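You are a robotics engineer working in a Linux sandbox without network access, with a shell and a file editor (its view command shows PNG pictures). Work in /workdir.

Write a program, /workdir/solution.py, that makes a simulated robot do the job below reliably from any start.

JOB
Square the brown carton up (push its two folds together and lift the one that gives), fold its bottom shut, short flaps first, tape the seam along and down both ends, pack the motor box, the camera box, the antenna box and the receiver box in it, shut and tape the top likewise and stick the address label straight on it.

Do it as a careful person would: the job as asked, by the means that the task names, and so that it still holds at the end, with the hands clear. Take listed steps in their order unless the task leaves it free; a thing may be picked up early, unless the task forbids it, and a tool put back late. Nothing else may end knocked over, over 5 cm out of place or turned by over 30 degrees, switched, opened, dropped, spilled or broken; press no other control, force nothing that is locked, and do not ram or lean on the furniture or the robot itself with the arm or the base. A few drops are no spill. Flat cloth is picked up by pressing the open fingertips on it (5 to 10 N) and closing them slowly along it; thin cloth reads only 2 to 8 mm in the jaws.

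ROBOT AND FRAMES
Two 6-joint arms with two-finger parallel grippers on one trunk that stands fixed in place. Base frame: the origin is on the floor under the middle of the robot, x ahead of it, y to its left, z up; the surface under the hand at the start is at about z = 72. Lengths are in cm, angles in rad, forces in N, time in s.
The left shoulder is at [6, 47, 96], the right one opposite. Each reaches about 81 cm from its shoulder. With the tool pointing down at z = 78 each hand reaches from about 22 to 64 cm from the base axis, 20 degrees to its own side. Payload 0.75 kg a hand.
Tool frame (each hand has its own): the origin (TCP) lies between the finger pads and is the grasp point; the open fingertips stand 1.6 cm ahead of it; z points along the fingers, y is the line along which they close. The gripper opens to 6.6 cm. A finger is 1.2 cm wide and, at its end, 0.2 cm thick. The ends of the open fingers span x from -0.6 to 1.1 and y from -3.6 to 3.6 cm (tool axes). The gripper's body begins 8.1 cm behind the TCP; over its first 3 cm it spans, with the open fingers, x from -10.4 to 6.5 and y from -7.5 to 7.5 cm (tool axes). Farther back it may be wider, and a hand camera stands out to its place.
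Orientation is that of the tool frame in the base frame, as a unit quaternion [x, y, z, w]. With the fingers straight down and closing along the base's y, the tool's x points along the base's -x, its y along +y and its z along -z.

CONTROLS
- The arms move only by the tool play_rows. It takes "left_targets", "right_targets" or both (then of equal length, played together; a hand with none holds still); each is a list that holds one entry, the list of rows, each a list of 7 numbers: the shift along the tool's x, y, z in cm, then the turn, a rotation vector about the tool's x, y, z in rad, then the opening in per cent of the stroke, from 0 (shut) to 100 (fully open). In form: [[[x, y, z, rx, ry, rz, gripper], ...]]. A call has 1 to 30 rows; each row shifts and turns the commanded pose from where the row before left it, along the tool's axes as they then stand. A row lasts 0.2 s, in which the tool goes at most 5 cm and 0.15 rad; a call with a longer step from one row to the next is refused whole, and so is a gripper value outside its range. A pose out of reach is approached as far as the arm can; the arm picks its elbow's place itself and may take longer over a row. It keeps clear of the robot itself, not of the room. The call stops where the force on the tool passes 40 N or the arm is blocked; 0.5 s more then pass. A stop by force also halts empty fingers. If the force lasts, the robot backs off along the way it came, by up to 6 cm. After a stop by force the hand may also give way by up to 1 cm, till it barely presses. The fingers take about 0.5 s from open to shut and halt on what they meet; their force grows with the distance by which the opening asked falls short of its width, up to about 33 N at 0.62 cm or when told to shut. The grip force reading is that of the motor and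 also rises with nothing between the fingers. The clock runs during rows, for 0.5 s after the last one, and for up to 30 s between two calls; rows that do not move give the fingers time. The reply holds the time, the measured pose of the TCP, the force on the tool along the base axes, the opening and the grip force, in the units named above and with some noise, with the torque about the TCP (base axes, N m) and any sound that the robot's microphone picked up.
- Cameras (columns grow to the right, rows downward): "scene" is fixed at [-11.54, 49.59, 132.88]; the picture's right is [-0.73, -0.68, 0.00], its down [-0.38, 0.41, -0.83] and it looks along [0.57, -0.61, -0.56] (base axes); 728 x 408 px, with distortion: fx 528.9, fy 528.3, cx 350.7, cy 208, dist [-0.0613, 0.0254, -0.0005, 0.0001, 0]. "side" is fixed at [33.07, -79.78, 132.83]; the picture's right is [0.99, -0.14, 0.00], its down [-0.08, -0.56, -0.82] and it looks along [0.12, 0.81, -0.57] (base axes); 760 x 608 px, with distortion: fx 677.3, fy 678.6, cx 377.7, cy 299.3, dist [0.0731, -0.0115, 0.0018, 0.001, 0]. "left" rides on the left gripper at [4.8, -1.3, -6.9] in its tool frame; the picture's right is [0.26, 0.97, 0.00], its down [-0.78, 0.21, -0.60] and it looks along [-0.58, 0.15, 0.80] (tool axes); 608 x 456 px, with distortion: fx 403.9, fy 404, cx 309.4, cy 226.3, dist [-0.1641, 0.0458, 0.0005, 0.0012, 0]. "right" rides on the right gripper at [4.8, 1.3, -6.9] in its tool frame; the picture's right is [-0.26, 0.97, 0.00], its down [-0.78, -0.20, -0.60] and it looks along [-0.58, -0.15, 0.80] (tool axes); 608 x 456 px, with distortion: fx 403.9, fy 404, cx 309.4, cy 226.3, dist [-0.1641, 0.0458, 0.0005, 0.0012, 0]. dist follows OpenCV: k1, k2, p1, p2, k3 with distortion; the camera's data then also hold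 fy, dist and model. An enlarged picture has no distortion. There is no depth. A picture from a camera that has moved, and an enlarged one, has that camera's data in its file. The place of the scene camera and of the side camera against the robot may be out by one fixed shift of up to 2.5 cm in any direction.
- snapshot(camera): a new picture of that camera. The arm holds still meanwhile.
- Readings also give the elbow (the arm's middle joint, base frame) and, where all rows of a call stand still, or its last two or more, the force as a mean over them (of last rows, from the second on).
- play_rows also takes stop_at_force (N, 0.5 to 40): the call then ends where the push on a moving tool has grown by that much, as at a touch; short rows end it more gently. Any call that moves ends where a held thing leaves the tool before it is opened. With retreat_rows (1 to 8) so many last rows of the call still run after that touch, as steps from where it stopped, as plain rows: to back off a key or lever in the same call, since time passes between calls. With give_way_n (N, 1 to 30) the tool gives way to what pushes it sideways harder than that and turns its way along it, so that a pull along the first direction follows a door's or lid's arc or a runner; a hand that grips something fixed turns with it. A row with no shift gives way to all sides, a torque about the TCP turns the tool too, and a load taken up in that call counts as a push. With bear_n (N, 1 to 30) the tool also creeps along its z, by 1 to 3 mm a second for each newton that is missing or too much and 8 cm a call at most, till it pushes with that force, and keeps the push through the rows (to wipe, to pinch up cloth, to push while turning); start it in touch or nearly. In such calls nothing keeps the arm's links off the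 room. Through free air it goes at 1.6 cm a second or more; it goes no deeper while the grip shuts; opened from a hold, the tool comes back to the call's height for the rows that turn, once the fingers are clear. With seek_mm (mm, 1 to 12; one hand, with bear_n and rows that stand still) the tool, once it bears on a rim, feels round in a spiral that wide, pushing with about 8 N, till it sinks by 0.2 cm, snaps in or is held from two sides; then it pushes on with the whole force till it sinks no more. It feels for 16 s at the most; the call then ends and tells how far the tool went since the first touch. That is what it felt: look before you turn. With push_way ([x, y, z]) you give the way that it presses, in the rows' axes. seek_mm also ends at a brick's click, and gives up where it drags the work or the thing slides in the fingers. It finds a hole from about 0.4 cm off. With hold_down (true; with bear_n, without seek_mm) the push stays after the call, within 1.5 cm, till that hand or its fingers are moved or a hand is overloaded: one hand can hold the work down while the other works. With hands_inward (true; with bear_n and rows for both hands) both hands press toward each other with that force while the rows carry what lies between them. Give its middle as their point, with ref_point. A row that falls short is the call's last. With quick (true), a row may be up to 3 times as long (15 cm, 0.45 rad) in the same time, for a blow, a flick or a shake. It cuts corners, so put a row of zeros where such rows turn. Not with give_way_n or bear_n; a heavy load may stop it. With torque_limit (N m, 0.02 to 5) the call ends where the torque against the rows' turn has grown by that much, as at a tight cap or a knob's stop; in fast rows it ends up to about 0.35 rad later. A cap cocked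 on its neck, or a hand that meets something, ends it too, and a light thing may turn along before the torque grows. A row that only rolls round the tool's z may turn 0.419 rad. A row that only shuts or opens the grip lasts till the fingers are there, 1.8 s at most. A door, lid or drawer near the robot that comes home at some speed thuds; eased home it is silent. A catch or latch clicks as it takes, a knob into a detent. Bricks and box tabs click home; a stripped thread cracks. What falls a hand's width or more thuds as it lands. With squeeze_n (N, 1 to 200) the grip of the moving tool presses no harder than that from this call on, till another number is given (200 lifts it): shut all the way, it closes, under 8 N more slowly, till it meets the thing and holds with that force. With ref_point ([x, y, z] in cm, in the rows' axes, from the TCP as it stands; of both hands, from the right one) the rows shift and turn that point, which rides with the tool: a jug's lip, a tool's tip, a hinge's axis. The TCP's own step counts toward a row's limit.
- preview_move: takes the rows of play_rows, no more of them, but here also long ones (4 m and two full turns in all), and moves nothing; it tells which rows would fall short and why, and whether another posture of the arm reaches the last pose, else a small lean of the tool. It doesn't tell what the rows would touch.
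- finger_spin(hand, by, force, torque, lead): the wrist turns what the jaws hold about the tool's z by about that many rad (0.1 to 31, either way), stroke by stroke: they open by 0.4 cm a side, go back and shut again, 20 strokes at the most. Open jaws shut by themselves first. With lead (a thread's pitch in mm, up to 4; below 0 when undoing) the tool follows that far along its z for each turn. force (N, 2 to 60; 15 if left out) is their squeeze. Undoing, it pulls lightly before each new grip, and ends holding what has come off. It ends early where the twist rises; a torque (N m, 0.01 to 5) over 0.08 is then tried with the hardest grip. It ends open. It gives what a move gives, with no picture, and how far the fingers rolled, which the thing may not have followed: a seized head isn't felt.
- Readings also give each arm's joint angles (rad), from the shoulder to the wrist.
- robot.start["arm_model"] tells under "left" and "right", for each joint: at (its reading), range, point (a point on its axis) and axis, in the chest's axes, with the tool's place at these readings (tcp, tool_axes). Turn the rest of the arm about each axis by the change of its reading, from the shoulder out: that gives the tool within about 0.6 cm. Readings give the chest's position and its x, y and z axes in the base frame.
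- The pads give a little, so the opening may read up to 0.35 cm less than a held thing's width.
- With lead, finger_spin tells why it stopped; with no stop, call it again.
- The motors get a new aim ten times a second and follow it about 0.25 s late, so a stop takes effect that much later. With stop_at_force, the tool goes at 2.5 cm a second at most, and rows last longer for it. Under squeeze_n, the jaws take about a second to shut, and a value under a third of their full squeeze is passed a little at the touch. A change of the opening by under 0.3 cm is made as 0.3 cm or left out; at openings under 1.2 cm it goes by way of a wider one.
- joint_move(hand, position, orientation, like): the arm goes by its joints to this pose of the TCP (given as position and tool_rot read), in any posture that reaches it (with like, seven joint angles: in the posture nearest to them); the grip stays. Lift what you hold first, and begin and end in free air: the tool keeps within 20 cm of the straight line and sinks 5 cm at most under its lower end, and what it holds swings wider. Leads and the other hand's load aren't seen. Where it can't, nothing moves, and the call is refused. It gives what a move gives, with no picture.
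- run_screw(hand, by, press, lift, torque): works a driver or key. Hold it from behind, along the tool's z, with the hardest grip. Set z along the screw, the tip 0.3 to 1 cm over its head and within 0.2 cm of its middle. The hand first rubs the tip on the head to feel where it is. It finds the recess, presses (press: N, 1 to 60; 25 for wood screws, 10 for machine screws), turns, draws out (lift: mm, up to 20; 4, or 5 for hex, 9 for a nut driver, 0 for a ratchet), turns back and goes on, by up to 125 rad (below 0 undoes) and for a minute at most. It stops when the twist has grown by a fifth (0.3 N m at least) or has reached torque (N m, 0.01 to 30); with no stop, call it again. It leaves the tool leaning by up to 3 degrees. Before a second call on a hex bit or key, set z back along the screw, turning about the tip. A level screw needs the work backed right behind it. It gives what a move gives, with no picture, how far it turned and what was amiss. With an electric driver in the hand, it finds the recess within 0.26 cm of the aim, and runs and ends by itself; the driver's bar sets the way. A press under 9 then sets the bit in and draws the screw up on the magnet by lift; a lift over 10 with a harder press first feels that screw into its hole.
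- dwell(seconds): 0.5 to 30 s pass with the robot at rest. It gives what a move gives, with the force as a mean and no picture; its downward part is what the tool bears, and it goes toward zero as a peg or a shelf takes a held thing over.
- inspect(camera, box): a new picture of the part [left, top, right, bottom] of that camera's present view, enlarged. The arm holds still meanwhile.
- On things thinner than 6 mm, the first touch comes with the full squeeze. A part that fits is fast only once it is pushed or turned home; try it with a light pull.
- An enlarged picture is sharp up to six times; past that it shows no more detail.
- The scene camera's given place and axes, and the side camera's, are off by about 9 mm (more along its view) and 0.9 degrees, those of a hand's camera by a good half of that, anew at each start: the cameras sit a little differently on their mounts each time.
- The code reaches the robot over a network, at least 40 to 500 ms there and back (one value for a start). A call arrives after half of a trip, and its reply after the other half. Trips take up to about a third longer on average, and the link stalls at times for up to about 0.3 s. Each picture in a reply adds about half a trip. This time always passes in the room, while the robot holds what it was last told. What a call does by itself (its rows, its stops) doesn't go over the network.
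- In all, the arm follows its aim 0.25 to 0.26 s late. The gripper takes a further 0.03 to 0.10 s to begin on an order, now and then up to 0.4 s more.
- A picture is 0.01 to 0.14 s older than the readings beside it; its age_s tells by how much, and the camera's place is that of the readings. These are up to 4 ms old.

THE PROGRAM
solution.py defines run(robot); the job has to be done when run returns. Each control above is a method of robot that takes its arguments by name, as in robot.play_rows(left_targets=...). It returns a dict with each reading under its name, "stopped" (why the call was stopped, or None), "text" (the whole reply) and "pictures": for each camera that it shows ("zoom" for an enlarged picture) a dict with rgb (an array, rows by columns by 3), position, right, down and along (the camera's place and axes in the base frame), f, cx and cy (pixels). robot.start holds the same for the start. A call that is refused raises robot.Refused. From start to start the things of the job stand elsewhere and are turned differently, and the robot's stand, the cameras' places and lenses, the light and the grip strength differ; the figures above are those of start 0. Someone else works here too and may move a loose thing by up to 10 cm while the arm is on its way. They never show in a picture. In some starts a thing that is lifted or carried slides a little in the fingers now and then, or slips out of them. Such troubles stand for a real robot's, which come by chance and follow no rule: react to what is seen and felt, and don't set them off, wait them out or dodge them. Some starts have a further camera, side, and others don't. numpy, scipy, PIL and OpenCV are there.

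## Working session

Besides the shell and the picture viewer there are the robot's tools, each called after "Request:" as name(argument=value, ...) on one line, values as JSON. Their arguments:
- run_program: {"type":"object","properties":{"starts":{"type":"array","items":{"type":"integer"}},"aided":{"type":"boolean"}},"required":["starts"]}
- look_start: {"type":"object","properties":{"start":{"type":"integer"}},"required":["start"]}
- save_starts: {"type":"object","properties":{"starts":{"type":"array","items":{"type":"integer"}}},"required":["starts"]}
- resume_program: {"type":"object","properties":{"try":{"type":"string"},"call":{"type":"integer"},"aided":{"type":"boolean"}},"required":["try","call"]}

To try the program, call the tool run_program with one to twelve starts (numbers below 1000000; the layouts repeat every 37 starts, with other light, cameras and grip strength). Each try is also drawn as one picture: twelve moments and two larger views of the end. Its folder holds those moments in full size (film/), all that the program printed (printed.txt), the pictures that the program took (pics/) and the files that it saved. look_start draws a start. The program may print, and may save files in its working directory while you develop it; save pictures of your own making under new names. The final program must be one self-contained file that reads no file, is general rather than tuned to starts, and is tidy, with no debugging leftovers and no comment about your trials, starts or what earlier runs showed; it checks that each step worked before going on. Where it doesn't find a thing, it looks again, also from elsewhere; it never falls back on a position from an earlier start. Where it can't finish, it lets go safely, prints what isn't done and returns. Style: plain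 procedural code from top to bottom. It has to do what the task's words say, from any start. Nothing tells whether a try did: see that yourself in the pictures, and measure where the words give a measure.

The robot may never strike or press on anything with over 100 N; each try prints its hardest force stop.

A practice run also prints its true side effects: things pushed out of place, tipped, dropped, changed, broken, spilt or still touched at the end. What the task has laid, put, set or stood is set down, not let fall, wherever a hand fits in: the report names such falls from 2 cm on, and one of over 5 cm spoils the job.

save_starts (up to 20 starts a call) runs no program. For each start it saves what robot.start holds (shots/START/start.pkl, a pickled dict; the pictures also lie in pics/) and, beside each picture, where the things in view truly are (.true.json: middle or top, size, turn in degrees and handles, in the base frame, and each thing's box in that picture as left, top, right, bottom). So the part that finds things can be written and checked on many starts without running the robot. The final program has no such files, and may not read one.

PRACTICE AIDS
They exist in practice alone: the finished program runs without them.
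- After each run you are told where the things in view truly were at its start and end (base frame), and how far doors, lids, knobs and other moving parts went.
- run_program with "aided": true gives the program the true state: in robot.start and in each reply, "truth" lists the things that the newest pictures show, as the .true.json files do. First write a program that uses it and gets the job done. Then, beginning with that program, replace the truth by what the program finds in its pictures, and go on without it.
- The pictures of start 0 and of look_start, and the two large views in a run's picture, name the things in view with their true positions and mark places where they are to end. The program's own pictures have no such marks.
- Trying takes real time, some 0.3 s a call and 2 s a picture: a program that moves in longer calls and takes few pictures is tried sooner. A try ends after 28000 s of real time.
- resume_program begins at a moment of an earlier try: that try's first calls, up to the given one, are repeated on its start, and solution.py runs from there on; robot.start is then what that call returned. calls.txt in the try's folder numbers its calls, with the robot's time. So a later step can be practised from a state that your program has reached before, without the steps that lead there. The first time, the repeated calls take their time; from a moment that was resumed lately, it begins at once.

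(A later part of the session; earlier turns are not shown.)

```bash
cd /workdir; cat src/1_core.py
```

```text
"""Put up a flat carton, tape its bottom, pack four boxes, tape its top and label it.

Lengths are in cm and forces in N. A hand's pose is (place of the fingertips, tool axes as columns).
On the carton, u runs along the seam toward the right hand and v across it, away from the robot.
"""
import itertools
import re
from functools import partial

import cv2
import numpy as np
from scipy.optimize import least_squares, minimize
from scipy.spatial import cKDTree
from scipy.spatial.transform import Rotation

HANDS = ("left", "right")
OTHER = {"left": "right", "right": "left"}
SIDE = {"left": -1.0, "right": 1.0}
X, Y, Z = np.eye(3)
NONE = np.zeros(3)

TABLE = 72.0
DECK, DECK_FRONT = 83.3, 20.0
OPEN, TIP = 6.6, 1.6
UPPER_ARM, FOREARM, HAND_LENGTH, KINK = 30.58, 30.0, 21.58, 0.1962
LOWEST = np.array([-1.5, -1.815, 0.035, -3.054, -1.833, -3.054])
HIGHEST = np.array([1.8, 1.222, 3.107, 3.054, 2.199, 3.054])
STIFFNESS = np.array([66, 250, 290, 25, 100, 5]) * 100.0
FRICTION = np.array([0.0015, 0.0115, 0.0095, 0.004, 0.005, 0.003])
FLANGE = np.array([[0.0, 0, 1], [0, 1, 0], [-1, 0, 0]])
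REST = np.array([0.25, -0.35, 1.9, 0.0, 1.3, 0.25])

LINK = {}    # the robot and its last reply
ARM = {}     # for each hand: its aim, its calibration and what it holds
WORLD = {}   # for each thing: the blocks (middle, axes, half sizes) that the arms keep clear of
JOB = {}     # where the things were last seen and how far the work has got


class Trouble(Exception):
    """A step did not go as planned."""


# ---------------------------------------------------------------- geometry

def vec(*values):
    return np.array(values, float)


def unit(v):
    return v / np.linalg.norm(v)


def norm(v):
    return float(np.linalg.norm(v))


def sin(degrees):
    return np.sin(np.radians(degrees))


def cos(degrees):
    return np.cos(np.radians(degrees))


def heading(degrees):
    return vec(cos(degrees), sin(degrees), 0)


def bearing(v):
    return float(np.degrees(np.arctan2(v[1], v[0])))


def wrap(degrees, period=360):
    return (degrees + period / 2) % period - period / 2


def turn(axis, degrees):
    return cv2.Rodrigues(unit(axis) * np.radians(degrees))[0]


def turn_of(axes):
    return Rotation.from_matrix(axes).as_rotvec()


def frame(along, closing):
    """Tool axes with the fingers pointing `along` and closing about the way of `closing`."""
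    z = unit(along)
    y = unit(closing - z * (closing @ z))
    return np.column_stack([np.cross(y, z), y, z])


def block(middle, axes, size):
    return np.asarray(middle, float), axes, np.asarray(size, float) / 2


def corners(part):
    middle, axes, half = part
    return middle + (np.array(list(itertools.product((-1, 1), repeat=3))) * half) @ axes.T


def skin(low, high, step=1.3):
    """Points on the faces of an upright block."""
    lines = [np.linspace(a, b, int((b - a) / step) + 2) for a, b in zip(low, high)]
    points = np.stack(np.meshgrid(*lines), -1).reshape(-1, 3)
    return points[(np.isclose(points, low) | np.isclose(points, high)).any(1)]


def distance(points, part):
    middle, axes, half = part
    beyond = np.abs((points - middle) @ axes) - half
    return np.linalg.norm(np.maximum(beyond, 0), axis=-1) + np.minimum(beyond.max(-1), 0)


# ---------------------------------------------------------------- the arms

def shoulder(hand):
    return vec(6, -47 * SIDE[hand], 96)


def about(axis, angle):
    return cv2.Rodrigues(axis * angle)[0]


def chain(hand, q):
    """The fingertips, the tool's axes, and a point and the axis of each joint."""
    s, base = SIDE[hand], shoulder(hand)
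    waist = about(Z, s * q[0])
    elbow = base + waist @ about(Y, q[1] + KINK) @ Z * UPPER_ARM
    forearm = waist @ about(Y, q[1] + q[2] - np.pi / 2)
    wrist = elbow + FOREARM * forearm[:, 0]
    rolled = forearm @ about(X, s * q[3])
    flange = rolled @ about(Y, q[4]) @ about(X, s * q[5])
    points = np.array([base, base, elbow, wrist, wrist, wrist])
    axes = np.array([s * Z, waist[:, 1], waist[:, 1], s * forearm[:, 0], rolled[:, 1], s * flange[:, 0]])
    return wrist + HAND_LENGTH * flange[:, 0], flange @ FLANGE, points, axes


def forward(hand, q):
    return chain(hand, q)[:2]


def levers(hand, q, point=NONE):
    """How a point of the tool moves and how the tool turns with each joint."""
    tip, tool, points, axes = chain(hand, q)
    return np.cross(axes, tip + tool @ point - points).T, axes.T


def inverse(hand, tip, tool, near=None):
    """Joint angles for a pose, or None where it lies out of reach or past a joint's limit."""
    s = SIDE[hand]
    wrist = tip - HAND_LENGTH * tool[:, 2] - shoulder(hand)
    reach, radius = norm(wrist), np.hypot(wrist[0], wrist[1])
    if not 10 < reach < UPPER_ARM + FOREARM - 0.4:
        return None
    waist = np.arctan2(wrist[1], wrist[0])
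    lift = np.arctan2(radius, wrist[2]) - np.arccos((UPPER_ARM**2 + reach**2 - FOREARM**2) / (2 * UPPER_ARM * reach))
    dip = np.arctan2(UPPER_ARM * np.cos(lift) - wrist[2], radius - UPPER_ARM * np.sin(lift))
    m = (about(Z, waist) @ about(Y, dip)).T @ tool @ FLANGE.T
    q = vec(s * waist, lift - KINK, dip - lift + KINK + np.pi / 2, s * np.arctan2(m[1, 0], -m[2, 0]),
            np.arccos(np.clip(m[0, 0], -1, 1)), s * np.arctan2(m[0, 1], m[0, 2]))
    jumps = near is not None and np.abs(q - near).max() > 1.2
    return None if jumps or (q < LOWEST + 0.05).any() or (q > HIGHEST - 0.05).any() else q


def ease(hand, q):
    """How far a posture stays from the limits of reach, of the joints and of a straight wrist."""
    stretch = UPPER_ARM + FOREARM - norm(chain(hand, q)[2][3] - shoulder(hand))
    return min((q - LOWEST).min(), (HIGHEST - q).min(), q[4] - 0.1, stretch / 10)


def effort(q0, q1):
    return norm((q1 - q0) * (1, 1, 1, 0.4, 0.4, 0.25))


def read_pose(hand):
    reply = LINK["reply"]
    tool = Rotation.from_quat(reply[hand + "_tool_rot"]).as_matrix()
    return np.array(reply[hand + "_position"]) + TIP * tool[:, 2], tool


def read_joints(hand):
    return np.array(LINK["reply"][hand + "_joint angles"])[[0, 1, 3, 4, 5, 6]]


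def joints(hand):
    return read_joints(hand) + ARM[hand]["offset"]


def pose(hand):
    return forward(hand, joints(hand))


def aim(hand):
    return forward(hand, ARM[hand]["q"])


def width(hand):
    return LINK["reply"][hand + "_width"]


def lag(hand):
    return ARM[hand]["q"] - joints(hand)


def busy(hand):
    return ARM[hand]["load"] is not None or ARM[hand]["push"].any()


def connect(robot):
    LINK.update(robot=robot, reply=robot.start, heard=[])
    WORLD["table"] = [block((0, 0, TABLE - 20), np.eye(3), (400, 400, 40))]
    WORLD["deck"] = [block((DECK_FRONT - 25, 0, DECK - 10), np.eye(3), (50, 130, 20))]
    for hand in HANDS:
        ARM[hand] = dict(offset=np.zeros(6), mount=np.zeros(6), bias=np.zeros(6), friction=FRICTION.copy(), trails=[],
                         opening=min(width(hand), OPEN), load=None, holds=None, point=NONE)
        anchor(hand)


def anchor(hand):
    """After a stop the robot takes the measured pose for its aim; follow suit."""
    ARM[hand].update(sent=read_pose(hand), q=joints(hand), way=np.zeros(6), trim=np.zeros(6), push=NONE)


# ---------------------------------------------------------------- keeping clear

def hand_shape(hand, opening):
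    """The convex parts of a hand as points in the tool's axes, from the fingertips."""
    fingers = [np.array([(x * min(0.55 + 0.33 * d, 2.9), s * (opening / 2 + y), -d)
                         for d in np.arange(0, 9.4, 0.77) for x in (-1, 0, 1) for y in (0.05 * d, min(0.2 + 0.4 * d, 2.55))])
               for s in (-1, 1)]
    lens = 1.3 * SIDE[hand]
    return fingers + [skin((-2, -7.5, -11.9), (2, 7.5, -9.3), 1.6), skin((3.5, lens - 1.2, -10.6), (6.5, lens + 1.2, -8.9)),
                      skin((-12, -2.3, -15.6), (-6.5, 2.3, -10.9), 1.9), skin((-4.3, -3, -23), (2, 3, -11), 2.5)]


SHAPES = {}
LIMB = skin((-2.5, -2.8, -3), (2.5, 2.8, 30), 3)


def body(hand, q, opening):
    """The convex parts of an arm, with what it holds, as points in the base frame."""
    key = hand, round(opening * 4) / 4
    if key not in SHAPES:
        SHAPES[key] = hand_shape(*key)
    tip, tool, points, axes = chain(hand, q)
    load = ARM[hand]["load"]
    parts = [tip + part @ tool.T for part in SHAPES[key]] + [points[2] + LIMB @ frame(points[3] - points[2], axes[1]).T]
    return parts if load is None else parts + [tip + load @ tool.T]


def gap(points, but=()):
    """The least distance from points to the table, the robot's deck and the things, but for those named."""
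    parts = [part for name, parts in WORLD.items() if name not in but for part in parts]
    return min(distance(points, part).min() for part in parts)


def room(hand, q, opening, but=()):
    return gap(np.vstack(body(hand, q, opening)), but)


def above(tip, tool, rise):
    """A pose on the way out from a pose: half upward, half backward."""
    return tip + rise * unit(Z - tool[:, 2]), tool


def clearance(hand, poses, opening, but):
    """The least room that a hand has in some poses; far below zero where it cannot take one of them."""
    qs = [inverse(hand, tip, tool) for tip, tool in poses]
    if any(q is None or ease(hand, q) < 0.06 for q in qs) or np.abs(np.diff(qs, axis=0)).max(initial=0) > 1:
        return -99.0
    if min(part[:, 2].min() for part in body(hand, qs[0], opening)[2:]) < TABLE + 0.7:
        return -99.0
    return min(room(hand, q, opening, (*but, "table")) for q in qs)


def apart(qs, openings):
    left, right = (np.vstack(body(hand, qs[hand], openings[hand])) for hand in HANDS)
    return min(cKDTree(left).query(right, distance_upper_bound=9)[0].min(), 9)


def between(hand, q0, q1, step=4.4, swing=0.13):
    """Postures on the way from q0 to q1, with no more than one row between any two."""
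    count = 1
    while True:
        qs = [q0 + (q1 - q0) * k / count for k in range(count + 1)]
        poses = [forward(hand, q) for q in qs]
        worst = max(max(norm(a[0] - b[0]) / step, norm(a[1] - b[1]) / 1.414 / swing) for a, b in zip(poses, poses[1:]))
        if worst <= 1:
            return qs[1:]
        count = int(count * worst) + 1


def detours(hand, q):
    """Postures that lie above a posture, or back from it."""
    tip, tool = forward(hand, q)
    home = unit((shoulder(hand) - tip) * (1, 1, 0))
    shifts = [7 * Z, 5 * Z - 6 * tool[:, 2], 14 * Z, 12 * Z + 10 * home, 22 * Z + 8 * home]
    found = [inverse(hand, tip + shift, tool, q) for shift in shifts]
    return [q] + [other for other in found if other is not None]


def route(hand, goal, opening, around=None):
    """A free way from the present aim to a posture; `around` is where the other arm stands, if it counts."""
    start, other = ARM[hand]["q"], OTHER[hand]
    wide = max(opening, ARM[hand]["opening"])

    def clearance(q):
        gap = 9 if around is None else apart({hand: q, other: around[0]}, {hand: wide, other: around[1]})
        return min(room(hand, q, wide), gap - 1)

    ends = [(forward(hand, q)[0], clearance(q) - 0.4) for q in (start, goal)]
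    legs = {}

    def free(q):
        tip = forward(hand, q)[0]
        return clearance(q) >= min([2.2] + [gap + 0.2 * norm(tip - place) for place, gap in ends])

    def leg(a, b):
        key = a.tobytes(), b.tobytes()
        if key not in legs:
            qs = between(hand, a, b) if norm(a - b) > 1e-6 else []
            legs[key] = qs if all(free(q) for q in qs[1::2] + qs[::2]) else None
        return legs[key]

    ways = []
    for a, b in itertools.product(detours(hand, start), detours(hand, goal)):
        high = (a + b) / 2 - vec(0, 0.45, 0.1, 0, 0, 0)
        ways += [[start, a, b, goal], [start, a, high, b, goal], [start, a, REST, b, goal]]
    for way in sorted(ways, key=lambda way: sum(map(effort, way, way[1:]))):
        if all(leg(a, b) is not None for a, b in zip(way, way[1:])):
            return [q for a, b in zip(way, way[1:]) for q in leg(a, b)] or [goal]
    return None


# ---------------------------------------------------------------- moving

def row(hand, q, opening, push):
    """The next row of play_rows, led ahead by the joints' friction and by the force that is wanted."""
    arm = ARM[hand]
    arm["way"] = np.clip(arm["way"] + (q - arm["q"]) / 0.002, -1, 1)
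    lead = arm["bias"] + arm["trim"] + arm["friction"] * arm["way"] + levers(hand, q, arm["point"])[0].T @ push / STIFFNESS
    tip, tool = forward(hand, q - arm["offset"] + lead)
    was_tip, was_tool = arm["sent"]
    shift = was_tool.T @ (tip - TIP * tool[:, 2] - was_tip + TIP * was_tool[:, 2])
    swing = turn_of(was_tool.T @ tool)
    share = min(1, 4.95 / max(norm(shift), 1e-6), 0.149 / max(norm(swing), 1e-6))
    tool = was_tool @ cv2.Rodrigues(share * swing)[0]
    tip = was_tip - TIP * was_tool[:, 2] + was_tool @ shift * share + TIP * tool[:, 2]
    arm.update(q=q, opening=opening, push=push, sent=(tip, tool))
    return [float(x) for x in (*share * shift, *share * swing, np.clip(opening / OPEN, 0, 1) * 100)]


def play(tracks, **options):
    """Play lists of (joint angles, opening, force) for one or both hands."""
    count = max(len(track) for track in tracks.values())
    tracks = {hand: tracks.get(hand) or [(ARM[hand]["q"], ARM[hand]["opening"], ARM[hand]["push"])] for hand in HANDS}
    done = repeats = 0
    while done < count:
        steps = range(done, min(done + 30, count))
        rows = {hand + "_targets": [[row(hand, *track[min(k, len(track) - 1)]) for k in steps]] for hand, track in tracks.items()}
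        reply = LINK["reply"] = LINK["robot"].play_rows(**rows, **options)
        LINK["heard"] += [line for line in reply["text"].split("\n") if line.startswith("heard")]
        short = [hand for hand in HANDS if any(key.startswith(hand + " hand out of reach") for key in reply)]
        astray = [hand for hand in short if norm(pose(hand)[0] - aim(hand)[0]) > 1.3 or ARM[hand]["push"].any()]
        for hand in HANDS if reply["stopped"] else short:
            anchor(hand)
        if astray:
            raise Trouble(f"the {astray[0]} hand fell short of its way")
        if not reply["stopped"]:
            done += len(steps)
            continue
        carrying = any(ARM[hand]["load"] is not None and hand in reply["stopped"] for hand in HANDS)
        at = re.search(r"row (\d+)", reply["stopped"])
        repeats += 1
        if "held thing" not in reply["stopped"] or carrying or not at or repeats > 5:
            raise Trouble(reply["stopped"])
        done += int(at[1]) - 1


def straight(hand, q, targets, counts):
    """Rows along straight lines through targets (tip, tool, opening, force), or None where one is out of reach."""
    track = []
    for (tip0, tool0, _, push0), (tip1, tool1, opening, push1), count in zip(targets, targets[1:], counts):
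        swing = turn_of(tool0.T @ tool1)
        for k in np.arange(1, count + 1) / count:
            q = inverse(hand, tip0 + (tip1 - tip0) * k, tool0 @ cv2.Rodrigues(swing * k)[0], q)
            if q is None:
                return None
            track.append((q, opening, push0 + (push1 - push0) * k))
    return track


def at(tip=None, tool=None, opening=None, push=None):
    """A target; what is left out stays as it is."""
    return tip, tool, opening, push


def move(*stages, speed=3.0, swing=0.11):
    """Go straight through stages, each a target for one or both hands, at so many cm and rad a row."""
    hands = [hand for hand in HANDS if any(hand in stage for stage in stages)]
    targets = {hand: [(*aim(hand), ARM[hand]["opening"], ARM[hand]["push"])] for hand in hands}
    counts = []
    for stage in stages:
        most = 0
        for hand in hands:
            old = targets[hand][-1]
            new = tuple(was if wanted is None else wanted for was, wanted in zip(old, stage.get(hand, at())))
            targets[hand].append(new)
            most = max(most, norm(new[0] - old[0]) / speed, norm(turn_of(old[1].T @ new[1])) / swing, norm(new[3] - old[3]) / 3)
        counts.append(int(most) + 1)
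    tracks = {hand: straight(hand, ARM[hand]["q"], targets[hand], counts) for hand in hands}
    if any(track is None for track in tracks.values()):
        raise Trouble("a straight move leaves the arm's reach")
    play(tracks)


def go(hand, *target, speed=3.0, swing=0.11, **named):
    move({hand: at(*target, **named)}, speed=speed, swing=swing)


def shift(hand, by, **named):
    go(hand, aim(hand)[0] + by, **named)


def grip(hand, opening, rows=3):
    move(*[{hand: at(opening=opening)}] * rows)


def squeeze(hand, force):
    """Shut a hand, and from now on grip with no more than a force."""
    play({hand: [(ARM[hand]["q"], 0, ARM[hand]["push"])] * 6}, squeeze_n=force)


def release(hand, opening):
    ARM[hand].update(load=None, holds=None, point=NONE)
    grip(hand, opening)


def learn(hand):
    """Update the model of how far each joint trails its command, from a move in free air."""
    arm = ARM[hand]
    trail = lag(hand) + arm["bias"] + arm["friction"] * arm["way"]
    arm["trails"] = arm["trails"][-39:] + [(arm["way"].copy(), trail)]
    ways, trails = (np.array(column) for column in zip(*arm["trails"]))
    for j in range(6):
        good = (np.abs(ways[:, j]) > 0.99) & (np.abs(trails[:, j]) < 0.06)
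        terms = np.vstack([np.column_stack([np.ones(good.sum()), ways[good, j]]), 0.8 * np.eye(2)])
        bias, friction = np.linalg.lstsq(terms, np.r_[trails[good, j], 0, 0.8 * FRICTION[j]], rcond=None)[0]
        arm["bias"][j], arm["friction"][j] = bias, max(friction, 0.4 * FRICTION[j])


def travel(goals):
    """Bring hands through free air to postures; goals maps a hand to (joint angles, opening)."""
    if any(q is None for q, _ in goals.values()):
        raise Trouble("a pose is out of reach")
    now = {hand: (ARM[hand]["q"], ARM[hand]["opening"]) for hand in HANDS}
    plans = []
    if len(goals) == 2:
        ways = {hand: route(hand, *goals[hand]) for hand in HANDS}
        if all(ways.values()):
            need = min([3.5] + [apart(*({hand: end[hand][i] for hand in HANDS} for i in (0, 1))) - 0.5 for end in (now, goals)])
            openings = {hand: goals[hand][1] for hand in HANDS}
            steps = range(max(len(way) for way in ways.values()))
            if all(apart({hand: way[min(k, len(way) - 1)] for hand, way in ways.items()}, openings) >= need for k in steps):
                plans = [ways]
    for order in itertools.permutations(goals):
        if not plans:
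            places = dict(now)
            for hand in order:
                plans.append({hand: route(hand, *goals[hand], places[OTHER[hand]])})
                places[hand] = goals[hand]
            plans = plans if all(way for plan in plans for way in plan.values()) else []
    if not plans:
        raise Trouble("no free way for the arms")
    for ways in plans:
        tracks = {}
        for hand, way in ways.items():
            ARM[hand]["trim"] = np.zeros(6)
            before = way[-2] if len(way) > 1 else ARM[hand]["q"]
            tracks[hand] = [(q, goals[hand][1], NONE) for q in way[:-1] + [0.3 * before + 0.7 * way[-1], way[-1]]]
        play(tracks)
        for hand in ways:
            if norm(pose(hand)[0] - aim(hand)[0]) > 4:
                anchor(hand)
                raise Trouble(f"the {hand} hand did not get where it was sent")
            if ARM[hand]["load"] is None:
                learn(hand)


def reach(targets):
    """Travel to targets (tip, tool, opening)."""
    travel({hand: (inverse(hand, tip, tool), ARM[hand]["opening"] if opening is None else opening)
            for hand, (tip, tool, opening, _) in targets.items()})


def settle(*hands, within=0.2):
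    """In free air, trim the commands till the hands stand where they are meant to."""
    for _ in range(3):
        tracks = {}
        for hand in hands:
            arm, error = ARM[hand], lag(hand)
            reaches = levers(hand, arm["q"], arm["point"])[0]
            if norm(reaches @ error) > within or np.abs(error).max() > 0.025:
                matters = (np.linalg.norm(reaches, axis=0) * np.abs(error) > within / 3) | (np.abs(error) > 0.012)
                arm["trim"] = np.clip(arm["trim"] + 0.85 * error * matters, -0.07, 0.07)
                back = matters & (error * arm["way"] < 0)
                arm["way"] = np.where(back, 0.6 * np.sign(error), arm["way"])
                tracks[hand] = [(arm["q"], arm["opening"], arm["push"])]
        if not tracks:
            return
        play(tracks)
```

```bash
cd /workdir; cat src/6_square.py src/7_turn.py
```

```text
# ---------------------------------------------------------------- squaring the carton up

PIVOT, SWING, FRONT_WALL = 11.0, 14.9, 7.6
OVERFOLD = 135


def locate_flat_carton():
    middle = JOB["flat carton"][0]
    locate("carton", lambda views, radius: find_flat_carton(views, middle, radius), HANDS, middle, 46)
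    middle, yaw = JOB["flat carton"]
    x, y, _ = middle - FRONT_WALL * heading(yaw)
    JOB["carton"] = dict(x=x, y=y, yaw=yaw, lying=True, shear=2, **UNFOLDED)


def locate_carton(*free):
    """Look at the carton with the free hands; returns its middle and u."""
    middle, axes = carton_frame(JOB["carton"])
    line = None if JOB["carton"]["lying"] else axes[:, 0] * np.sign(-axes[1, 0])
    locate("carton", partial(find_carton, free), [hand for hand in HANDS if not busy(hand)], middle, 42, line)
    return carton_frame(JOB["carton"])[0], heading(JOB["carton"]["yaw"])


def carton_foot():
    """The point of the table under the carton's lowest wall or its bottom, and u."""
    return vec(JOB["carton"]["x"], JOB["carton"]["y"], TABLE), heading(JOB["carton"]["yaw"])


def stop_pose(foot, u, back=0.0, lean=32):
    """The left hand's shut fingertips at the left fold of the carton whose lower wall has its middle at `foot`."""
    return foot - (PIVOT + 0.2 + back) * u + 0.15 * Z, frame(u * sin(lean) - Z * cos(lean), -u)


def right_fold(foot, u, shear):
    return foot + (PIVOT + SWING * cos(shear)) * u + (CARD + SWING * sin(shear)) * Z


def lift_pose(foot, u, shear, back=0.0):
    """The right hand's fingertips side by side, their edges on the right fold."""
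    return right_fold(foot, u, shear) + (0.4 + back) * u - 0.55 * Z, frame(-u * sin(24) - Z * cos(24), np.cross(u, Z))


def astride_pose(foot, u, shear, back=0.0, down=0.7):
    """The right hand astride the right fold: one finger on the wall below it and the other on the wall above."""
    tool = frame(-u * sin(28) - Z * cos(28), -u)
    return right_fold(foot, u, shear) + back * u - down * Z + 1.8 * tool[:, 1], tool


def clamp_pose(hand, point, u, roll, tilt, back=0.0):
    """Fingertips on an end wall, on the line through a point; at roll 0 the hand's back camera is up, at 90 away from the robot."""
    s, rolled = SIDE[hand], turn(u, -roll)
    return point + s * (LENGTH / 2 + 0.2 + back) * u, frame(-s * u * cos(tilt) - rolled @ Z * sin(tilt), -s * rolled @ np.cross(Z, u))


def squaring_room(middle, yaw):
    """How much room the carton and the hands have to square it up at a place."""
    u = heading(yaw)
    foot = middle - FRONT_WALL * u
    folded = carton_faces(dict(x=foot[0], y=foot[1], yaw=yaw, lying=True, shear=OVERFOLD, **UNFOLDED))
    edges = np.linspace(folded, np.roll(folded, 1, axis=1), 9).reshape(-1, 3)
    rooms = [gap(edges, ("table", "carton")),
             clearance("left", [stop_pose(foot, u, 1.5), stop_pose(foot, u, -1), stop_pose(foot, u, 1.5, 45)], 0, ("carton",)),
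             clearance("right", [lift_pose(foot, u, shear, 1.5) for shear in (2, 20, 50, 88)], 2.4, ("carton",)),
             clearance("right", [astride_pose(foot, u, shear, 2) for shear in (25, 60, 100, OVERFOLD)], 3.6, ("carton",))]
    rooms += [clearance(hand, [clamp_pose(hand, foot + 8.6 * Z, u, 12, 7, back) for back in (0, 2.5)], OPEN, ("carton",)) for hand in HANDS]
    return min(rooms)


def pressing(hand, point, place):
    """The pose in which a hand's shut fingertips bear on a point of the flat carton when that lies at a place."""
    middle, yaw = place
    tip = middle + turn(Z, yaw) @ point
    outward = unit((tip - shoulder(hand)) * (1, 1, 0))
    lean = np.interp(norm(tip - shoulder(hand)), (57, 66), (0, 14))
    return tip, frame(outward * sin(lean) - Z * cos(lean), np.cross(Z, outward))


def drag(points, places):
    """Slide the flat carton through places; `points` tells for one or both hands where they bear on it."""
    poses = [{hand: pressing(hand, point, place) for hand, point in points.items()} for place in places]
    travel({hand: (inverse(hand, *above(*poses[0][hand], 5)) if hand in points else REST, 0) for hand in HANDS})
    move({hand: at(tip + 1.2 * Z) for hand, (tip, _) in poses[0].items()})
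    settle(*points, within=0.4)
    stages = [{hand: at(tip, push=-5 * Z) for hand, (tip, _) in poses[0].items()}] * 2
    for before, after in zip(poses, poses[1:]):
        stages.append({hand: at(tip, tool, push=3 * unit(tip - before[hand][0]) - 5 * Z) for hand, (tip, tool) in after.items()})
    move(*stages, speed=1.2)
    move({hand: at(push=NONE) for hand in points}, {hand: at(*above(*poses[-1][hand], 5)) for hand in points})


def place_flat_carton():
    """Slide the flat carton to where it lies across the robot with room all round."""
    goals = [(vec(x, y, TABLE), yaw) for x in (39.5, 37.5, 41.5) for y in range(-16, -35, -2) for yaw in (-90, -83, -97)]
    rooms = [min(squaring_room(*goal), 3) for goal in goals]
    for _ in range(6):
        locate_flat_carton()
        middle, yaw = JOB["flat carton"]
        merits = [clear - 0.04 * norm(place - middle) - 0.15 * abs(place[0] - 39.5) - 0.04 * abs(turned + 90)
                  for clear, (place, turned) in zip(rooms, goals)]
        goal, turned = goals[np.argmax(merits)]
        if abs(yaw + 90) < 13 and 35.5 < middle[0] < 46 and squaring_room(middle, yaw) > min(1.5, max(rooms) - 0.7):
            return
        places = [(middle + (goal - middle) * k, yaw + (turned - yaw) * k) for k in np.linspace(0, 1, 7)]
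        ways = []
        for point in (vec(-15, v, 0.8) for v in (0, -4.5, 4.5, -9, 9)):
            good = [tip[0] > 31 and clearance("left", [(tip, tool), above(tip, tool, 5)], 0, ("carton",)) > 1
                    for tip, tool in (pressing("left", point, place) for place in places)]
            ways.append(((good + [False]).index(False), point))
        count, point = max(ways, key=lambda way: way[0])
        if count >= 3:
            drag({"left": point, "right": vec(7, 0, 1.15)}, places[:count])
        else:
            toward = goal - middle if norm(goal - middle) > 3 else 4 * Y
            drag({"right": vec(1, 0, 1.15)}, [(middle + toward * k, yaw) for k in (0, 0.2, 1)])
    raise Trouble("the flat carton does not slide to where there is room")


def open_carton():
    """Push the two folds together and lift the right one till the walls stand upright; returns whether it gave.

    It gives only when the fingertips bear on the cut edge of the card, so their height is taken from a touch on the table.
    """
    foot, u = carton_foot()
    starts = {"left": stop_pose(foot, u, 0.9), "right": lift_pose(foot, u, 2, 1.3)}
    reach({hand: at(*above(*start, 7), opening) for (hand, start), opening in zip(starts.items(), (0, 2.4))})
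    move({hand: at(tip + 1.5 * Z) for hand, (tip, _) in starts.items()})
    settle(*HANDS)
    move({hand: at(tip - 0.45 * Z) for hand, (tip, _) in starts.items()}, speed=0.6)
    stop, start = (tip + (pose(hand)[0] - tip) * Z for hand, (tip, _) in starts.items())
    rise = 0.16
    for _ in range(4):
        move({"left": at(stop + 0.05 * Z, push=NONE), "right": at(start + rise * Z, push=NONE)}, {"right": at(start + rise * Z - 0.7 * u)})
        settle("right", within=0.06)
        move({"right": at(start + rise * Z - 3 * u)}, {"left": at(push=3 * u), "right": at(push=-3 * u)}, speed=0.6)
        error = (pose("right")[0] - start)[2] - 0.24
        if abs(error) < 0.11:
            break
        rise -= 0.8 * error
    span = norm(pose("right")[0] - pose("left")[0])
    nose = pose("right")[0] - 0.6 * u - right_fold(foot, u, 2)

    def stages(shears, forces):
        tips = [right_fold(foot, u, shear) + nose for shear in shears]
        return [{"left": at(push=force * u), "right": at(tip, push=force * unit(stop - tip))} for tip, force in zip(tips, forces)]

    move(*stages((2, 6, 12, 18, 24, 32, 40), (10, 14, 15, 12, 9, 6, 4)), speed=0.7)
    gave = 1.1 < span - norm(pose("right")[0] - pose("left")[0]) < 3.6
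    if gave:
        move(*stages(range(48, 89, 8), [4] * 6), *stages(range(80, 23, -8), [1] * 8), speed=1.3)
    else:
        move(*stages((30, 15, 4), (3, 3, 1)), speed=1.3)
    move({hand: at(aim(hand)[0] + 2.5 * SIDE[hand] * u + Z, push=NONE) for hand in HANDS})
    return gave


def raise_carton():
    """Push the half-open carton just past upright against the left hand and bear down on it with the right."""
    (foot, u), shear = carton_foot(), JOB["carton"]["shear"]
    reach({"left": at(*above(*stop_pose(foot, u, 1, 45), 7), 0), "right": at(*above(*astride_pose(foot, u, shear, 2), 6), 3.6)})
    move({"left": at(stop_pose(foot, u, 0.7)[0] + 1.5 * Z), "right": at(*above(*astride_pose(foot, u, shear, 2), 1))})
    settle(*HANDS)
    foot = foot - 0.5 * u
    move({"left": at(stop_pose(foot, u, 0.2)[0], push=-2 * Z), "right": at(*astride_pose(foot, u, shear, 2))}, speed=0.7)
    move(*[{"left": at(push=4 * u - 2 * Z),
            "right": at(*astride_pose(foot, u, angle, -0.3), push=-5 * u - np.interp(angle, (75, 97), (2, 11)) * Z)}
           for angle in np.linspace(shear, 97, 9)], speed=1.1)
    move({"left": at(push=NONE), "right": at(push=-4 * u - 13 * Z)}, speed=0.6)
    shift("left", -8 * u + 14 * Z)
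    set_carton(x=foot[0], y=foot[1], shear=97)


def overfold_carton():
    """Fold the carton over the other way, so that it springs back nearer to square."""
    if JOB["carton"]["shear"] < 70:
        raise_carton()
    else:
        (foot, u), shear = carton_foot(), JOB["carton"]["shear"]
        reach({"right": at(*above(*astride_pose(foot, u, shear, 1.5), 4), 3.6)})
        move({"right": at(*astride_pose(foot, u, shear, 0.6, 0))}, {"right": at(*astride_pose(foot, u, shear, 0.3, 0.5), push=-8 * Z)}, speed=0.8)
    (foot, u), shear = carton_foot(), JOB["carton"]["shear"]
    over = [at(*astride_pose(foot, u, angle, np.interp(angle, (97, 120), (0, 1)), 0.6), push=-np.interp(angle, (102, 125), (13, 5)) * Z)
            for angle in np.linspace(shear + 3, OVERFOLD, 10)]
    back = [at(*astride_pose(foot, u, angle, 1.4 + (OVERFOLD - angle) / 30, 0.8 - (OVERFOLD - angle) / 40), push=NONE)
            for angle in range(OVERFOLD - 5, 84, -10)]
    crease = [at(push=-12 * Z)] * 25
    move(*[{"right": target} for target in over + crease + back + [at(back[-1][0] + 5 * u + 3 * Z)]], speed=1.4)
    set_carton(shear=85)


def open_up():
    for _ in range(5):
        place_flat_carton()
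        if open_carton():
            return set_carton(shear=30)
    raise Trouble("the carton's fold does not give")


def square_up():
    for least in (88.5, 88.5, 88, 87, 86, 86, 86):
        locate_carton("shear")
        if JOB["carton"]["shear"] > least:
            return
        overfold_carton()
    raise Trouble("the carton does not stay square")


# ---------------------------------------------------------------- turning the carton

def choose_bench():
    """The place of the table where the standing carton and both hands have the most room."""
    u, options = -Y, []
    swept = np.vstack([(15.5 * CIRCLE + Z * z) @ frame(u, Z).T + 17 * Z for z in (-11.6, -6, 0, 6, 11.6)] + [14 * CIRCLE + Z * z for z in (1, 7)])
    for foot in (vec(x, y, TABLE) for x in np.arange(37, 42) for y in range(-17, -7)):
        rooms = [clearance(hand, [clamp_pose(hand, foot + rise * Z, u, roll, 0, back) for back in (0, 2.5)], OPEN, ("carton",))
                 for hand in HANDS for rise, roll in ((12.6, 85), (9.1, 75), (9, 255))]
        options.append((min(gap(foot + swept, ("table", "carton")), *rooms, 2.2) - 0.1 * abs(foot[0] - 39.5) - 0.05 * abs(foot[1] + 10), foot))
    JOB["bench"] = max(options, key=lambda option: option[0])[1]


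def clamp(point, yaw, rolls, tilt, back=0.0, force=0.0):
    u = heading(yaw)
    return {hand: at(*clamp_pose(hand, point, u, roll, tilt, back), push=-SIDE[hand] * force * u) for hand, roll in zip(HANDS, rolls)}


def check_clamp():
    print('   span', norm(pose("left")[0] - pose("right")[0]))
    if abs(norm(pose("left")[0] - pose("right")[0]) - LENGTH) > 1.6:
        raise Trouble("the hands do not hold the carton")


def roll_carton(start, end, height, openings, force):
    """Clamp the carton between the hands, roll it over at a height and set it down; start and end are (point, yaw, rolls, tilt)."""
    def part_way(k, z):
        point, *angles = (a + (b - a) * k for a, b in zip(start, end))
        return vec(*point[:2], z), *angles

    reach({hand: at(tip + 5 * Z, tool, openings[hand]) for hand, (tip, tool, _, _) in clamp(*start, 3).items()})
    move(clamp(*start, 2))
    settle(*HANDS)
    move(clamp(*start, 0.2), *[clamp(*start, 0.2, force)] * 3, clamp(start[0] + 1.5 * Z, *start[1:], 0.2, force), speed=0.6)
    check_clamp()
    lifted = [clamp(*part_way(k, height), 0.2, force) for k in np.linspace(0, 1, int(max(end[2] - start[2]) / 10) + 2)]
    move(*lifted, clamp(*part_way(1, end[0][2] + 1.2), 0.2, force), speed=1.5, swing=0.09)
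    check_clamp()
    move(*[clamp(*end, 0.2, force)] * 2, *[clamp(*end, 0.2)] * 2, clamp(*end, 1.5), speed=0.6)
    move(clamp(*end, 3), clamp(end[0] + 5 * Z, *end[1:], 3.5))


def stand_up():
    """Square the lying carton and stand it on the bench with its bottom flaps up; the shut left hand is only a pivot."""
    square_up()
    middle, bench = carton_frame(JOB["carton"])[0], JOB["bench"]
    start, end = (middle + 0.8 * Z, JOB["carton"]["yaw"], vec(12, 12), 7), (bench + vec(0.8, 0, 12.6), -90, vec(85, 106), 0)
    roll_carton(start, end, 89, dict(left=0, right=OPEN), 5)
    set_carton(x=bench[0], y=bench[1], yaw=-90, lying=False, shear=90)


def corner_hold(hand, point, yaw, skew, tilt, back, force, lead):
    """A hand astride one of two opposite upright edges; `yaw` is the seam's way to the left and `skew`, 1 or -1, picks the diagonal."""
    s, corner, bisector = SIDE[hand], turn(Z, yaw) @ vec(LENGTH, skew * BREADTH, 0) / 2, yaw + 45 * skew
    facing = (bisector + 95) / 2
    inward = s * heading(facing)
    tip = point - s * (corner - 2 * heading(2 * bisector - facing)) - (0.4 + back) * inward
    return at(tip, frame(inward * cos(tilt) - Z * sin(tilt), np.cross(Z, inward)), 4, s * force * turn(Z, -lead) @ unit(corner))


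def twist_carton(by, force):
    """Slide the standing carton to the bench while turning it by as much of an angle as one hold allows.

    Between two holds it stands farther from the robot's deck, if there is room.
    """
    middle, yaw, goal = carton_frame(JOB["carton"])[0], JOB["carton"]["yaw"], JOB["bench"]
    holds = []
    for skew in (1, -1):
        diagonal = 102 + wrap(yaw + 34.6 * skew - 102, 180)
        if 44 < diagonal < 160:
            holds.append((np.clip(by, 48 - diagonal, 158 - diagonal), diagonal - 34.6 * skew, skew))
    step, start, skew = min(holds, key=lambda hold: abs(by - hold[0]))
    if abs(by - step) > 7:
        places = np.linspace(vec(39.5, -10, TABLE), goal, 6)
        goal = next((place for place in places if gap(place + 14 * CIRCLE + 4 * Z, ("table", "carton")) > 1.5), goal)
    shares = np.linspace(0, 1, 12)

    def hold(hand, tilts, k, back=0.0, force=0.0, rise=0.0):
        point = middle + (3 + rise) * Z + k * (goal - middle) * (1, 1, 0)
        return corner_hold(hand, point, start + k * step, skew, np.interp(k, (0, 1), tilts), back, force, np.clip(k * step, -12, 12))

    def merit(hand, tilts):
        poses = [hold(hand, tilts, *place)[:2] for place in [(0, 4, 0, 5), (0, 3), *zip(shares), (1, 3), (1, 4, 0, 5)]]
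        clear = clearance(hand, poses, 4, ("carton",))
        if clear < 0.5:
            return clear - 9
        return min(0.25, *[ease(hand, inverse(hand, *target)) for target in poses]) - 0.001 * abs(tilts[0] - tilts[1]) - 0.001 * tilts[0]

    tilts = {hand: max(itertools.product((30, 40, 50, 60, 70), repeat=2), key=partial(merit, hand)) for hand in HANDS}

    def stage(*place):
        return {hand: hold(hand, tilts[hand], *place) for hand in HANDS}

    reach(stage(0, 4, 0, 5))
    move(stage(0, 2.5))
    settle(*HANDS, within=0.3)
    move(stage(0), *[stage(0, 0, force)] * 2, speed=0.7)
    move(*[stage(k, 0, force) for k in shares], speed=1.4)
    move(stage(1)); twlog('eased', start + step)
    move(stage(1, 3), speed=1.4)
    move(stage(1, 4, 0, 5))
    set_carton(x=goal[0], y=goal[1], yaw=yaw + step)


def centre_carton(*free):
    """Look at the standing carton, and bring it to the bench with u to the right if it is not there; returns its middle and u."""
    for _ in range(7):
        middle, u = locate_carton(*free)
        off = wrap(-90 - JOB["carton"]["yaw"] - 30) + 30
        bench, force = JOB["bench"], 9 if JOB["carton"]["under"] else 5
        if abs(off) < 7 and norm((middle - bench)[:2]) < 1.8:
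            return middle, u
        twist_carton(off, force)
    raise Trouble("the carton does not turn into place")


def swap_ends():
    """Name the carton's ends the other way round, so that centring it turns it half round."""
    carton = JOB["carton"]
    set_carton(yaw=carton["yaw"] - 180, **{flap: carton[other] for flap, other in zip(FLAPS, FLAPS[2:] + FLAPS[:2])})


def turn_over():
    """Turn the carton from its taped bottom up to its open top up."""
    middle, _ = centre_carton()
    bench = JOB["bench"]
    roll_carton((middle - 3.5 * Z, JOB["carton"]["yaw"], vec(75, 75), 0), (bench + 9 * Z, -90, vec(255, 255), 0), 92, dict(left=OPEN, right=OPEN), 7)
    set_carton(x=bench[0], y=bench[1], yaw=-90, **{**UNFOLDED, "under": 90})
```

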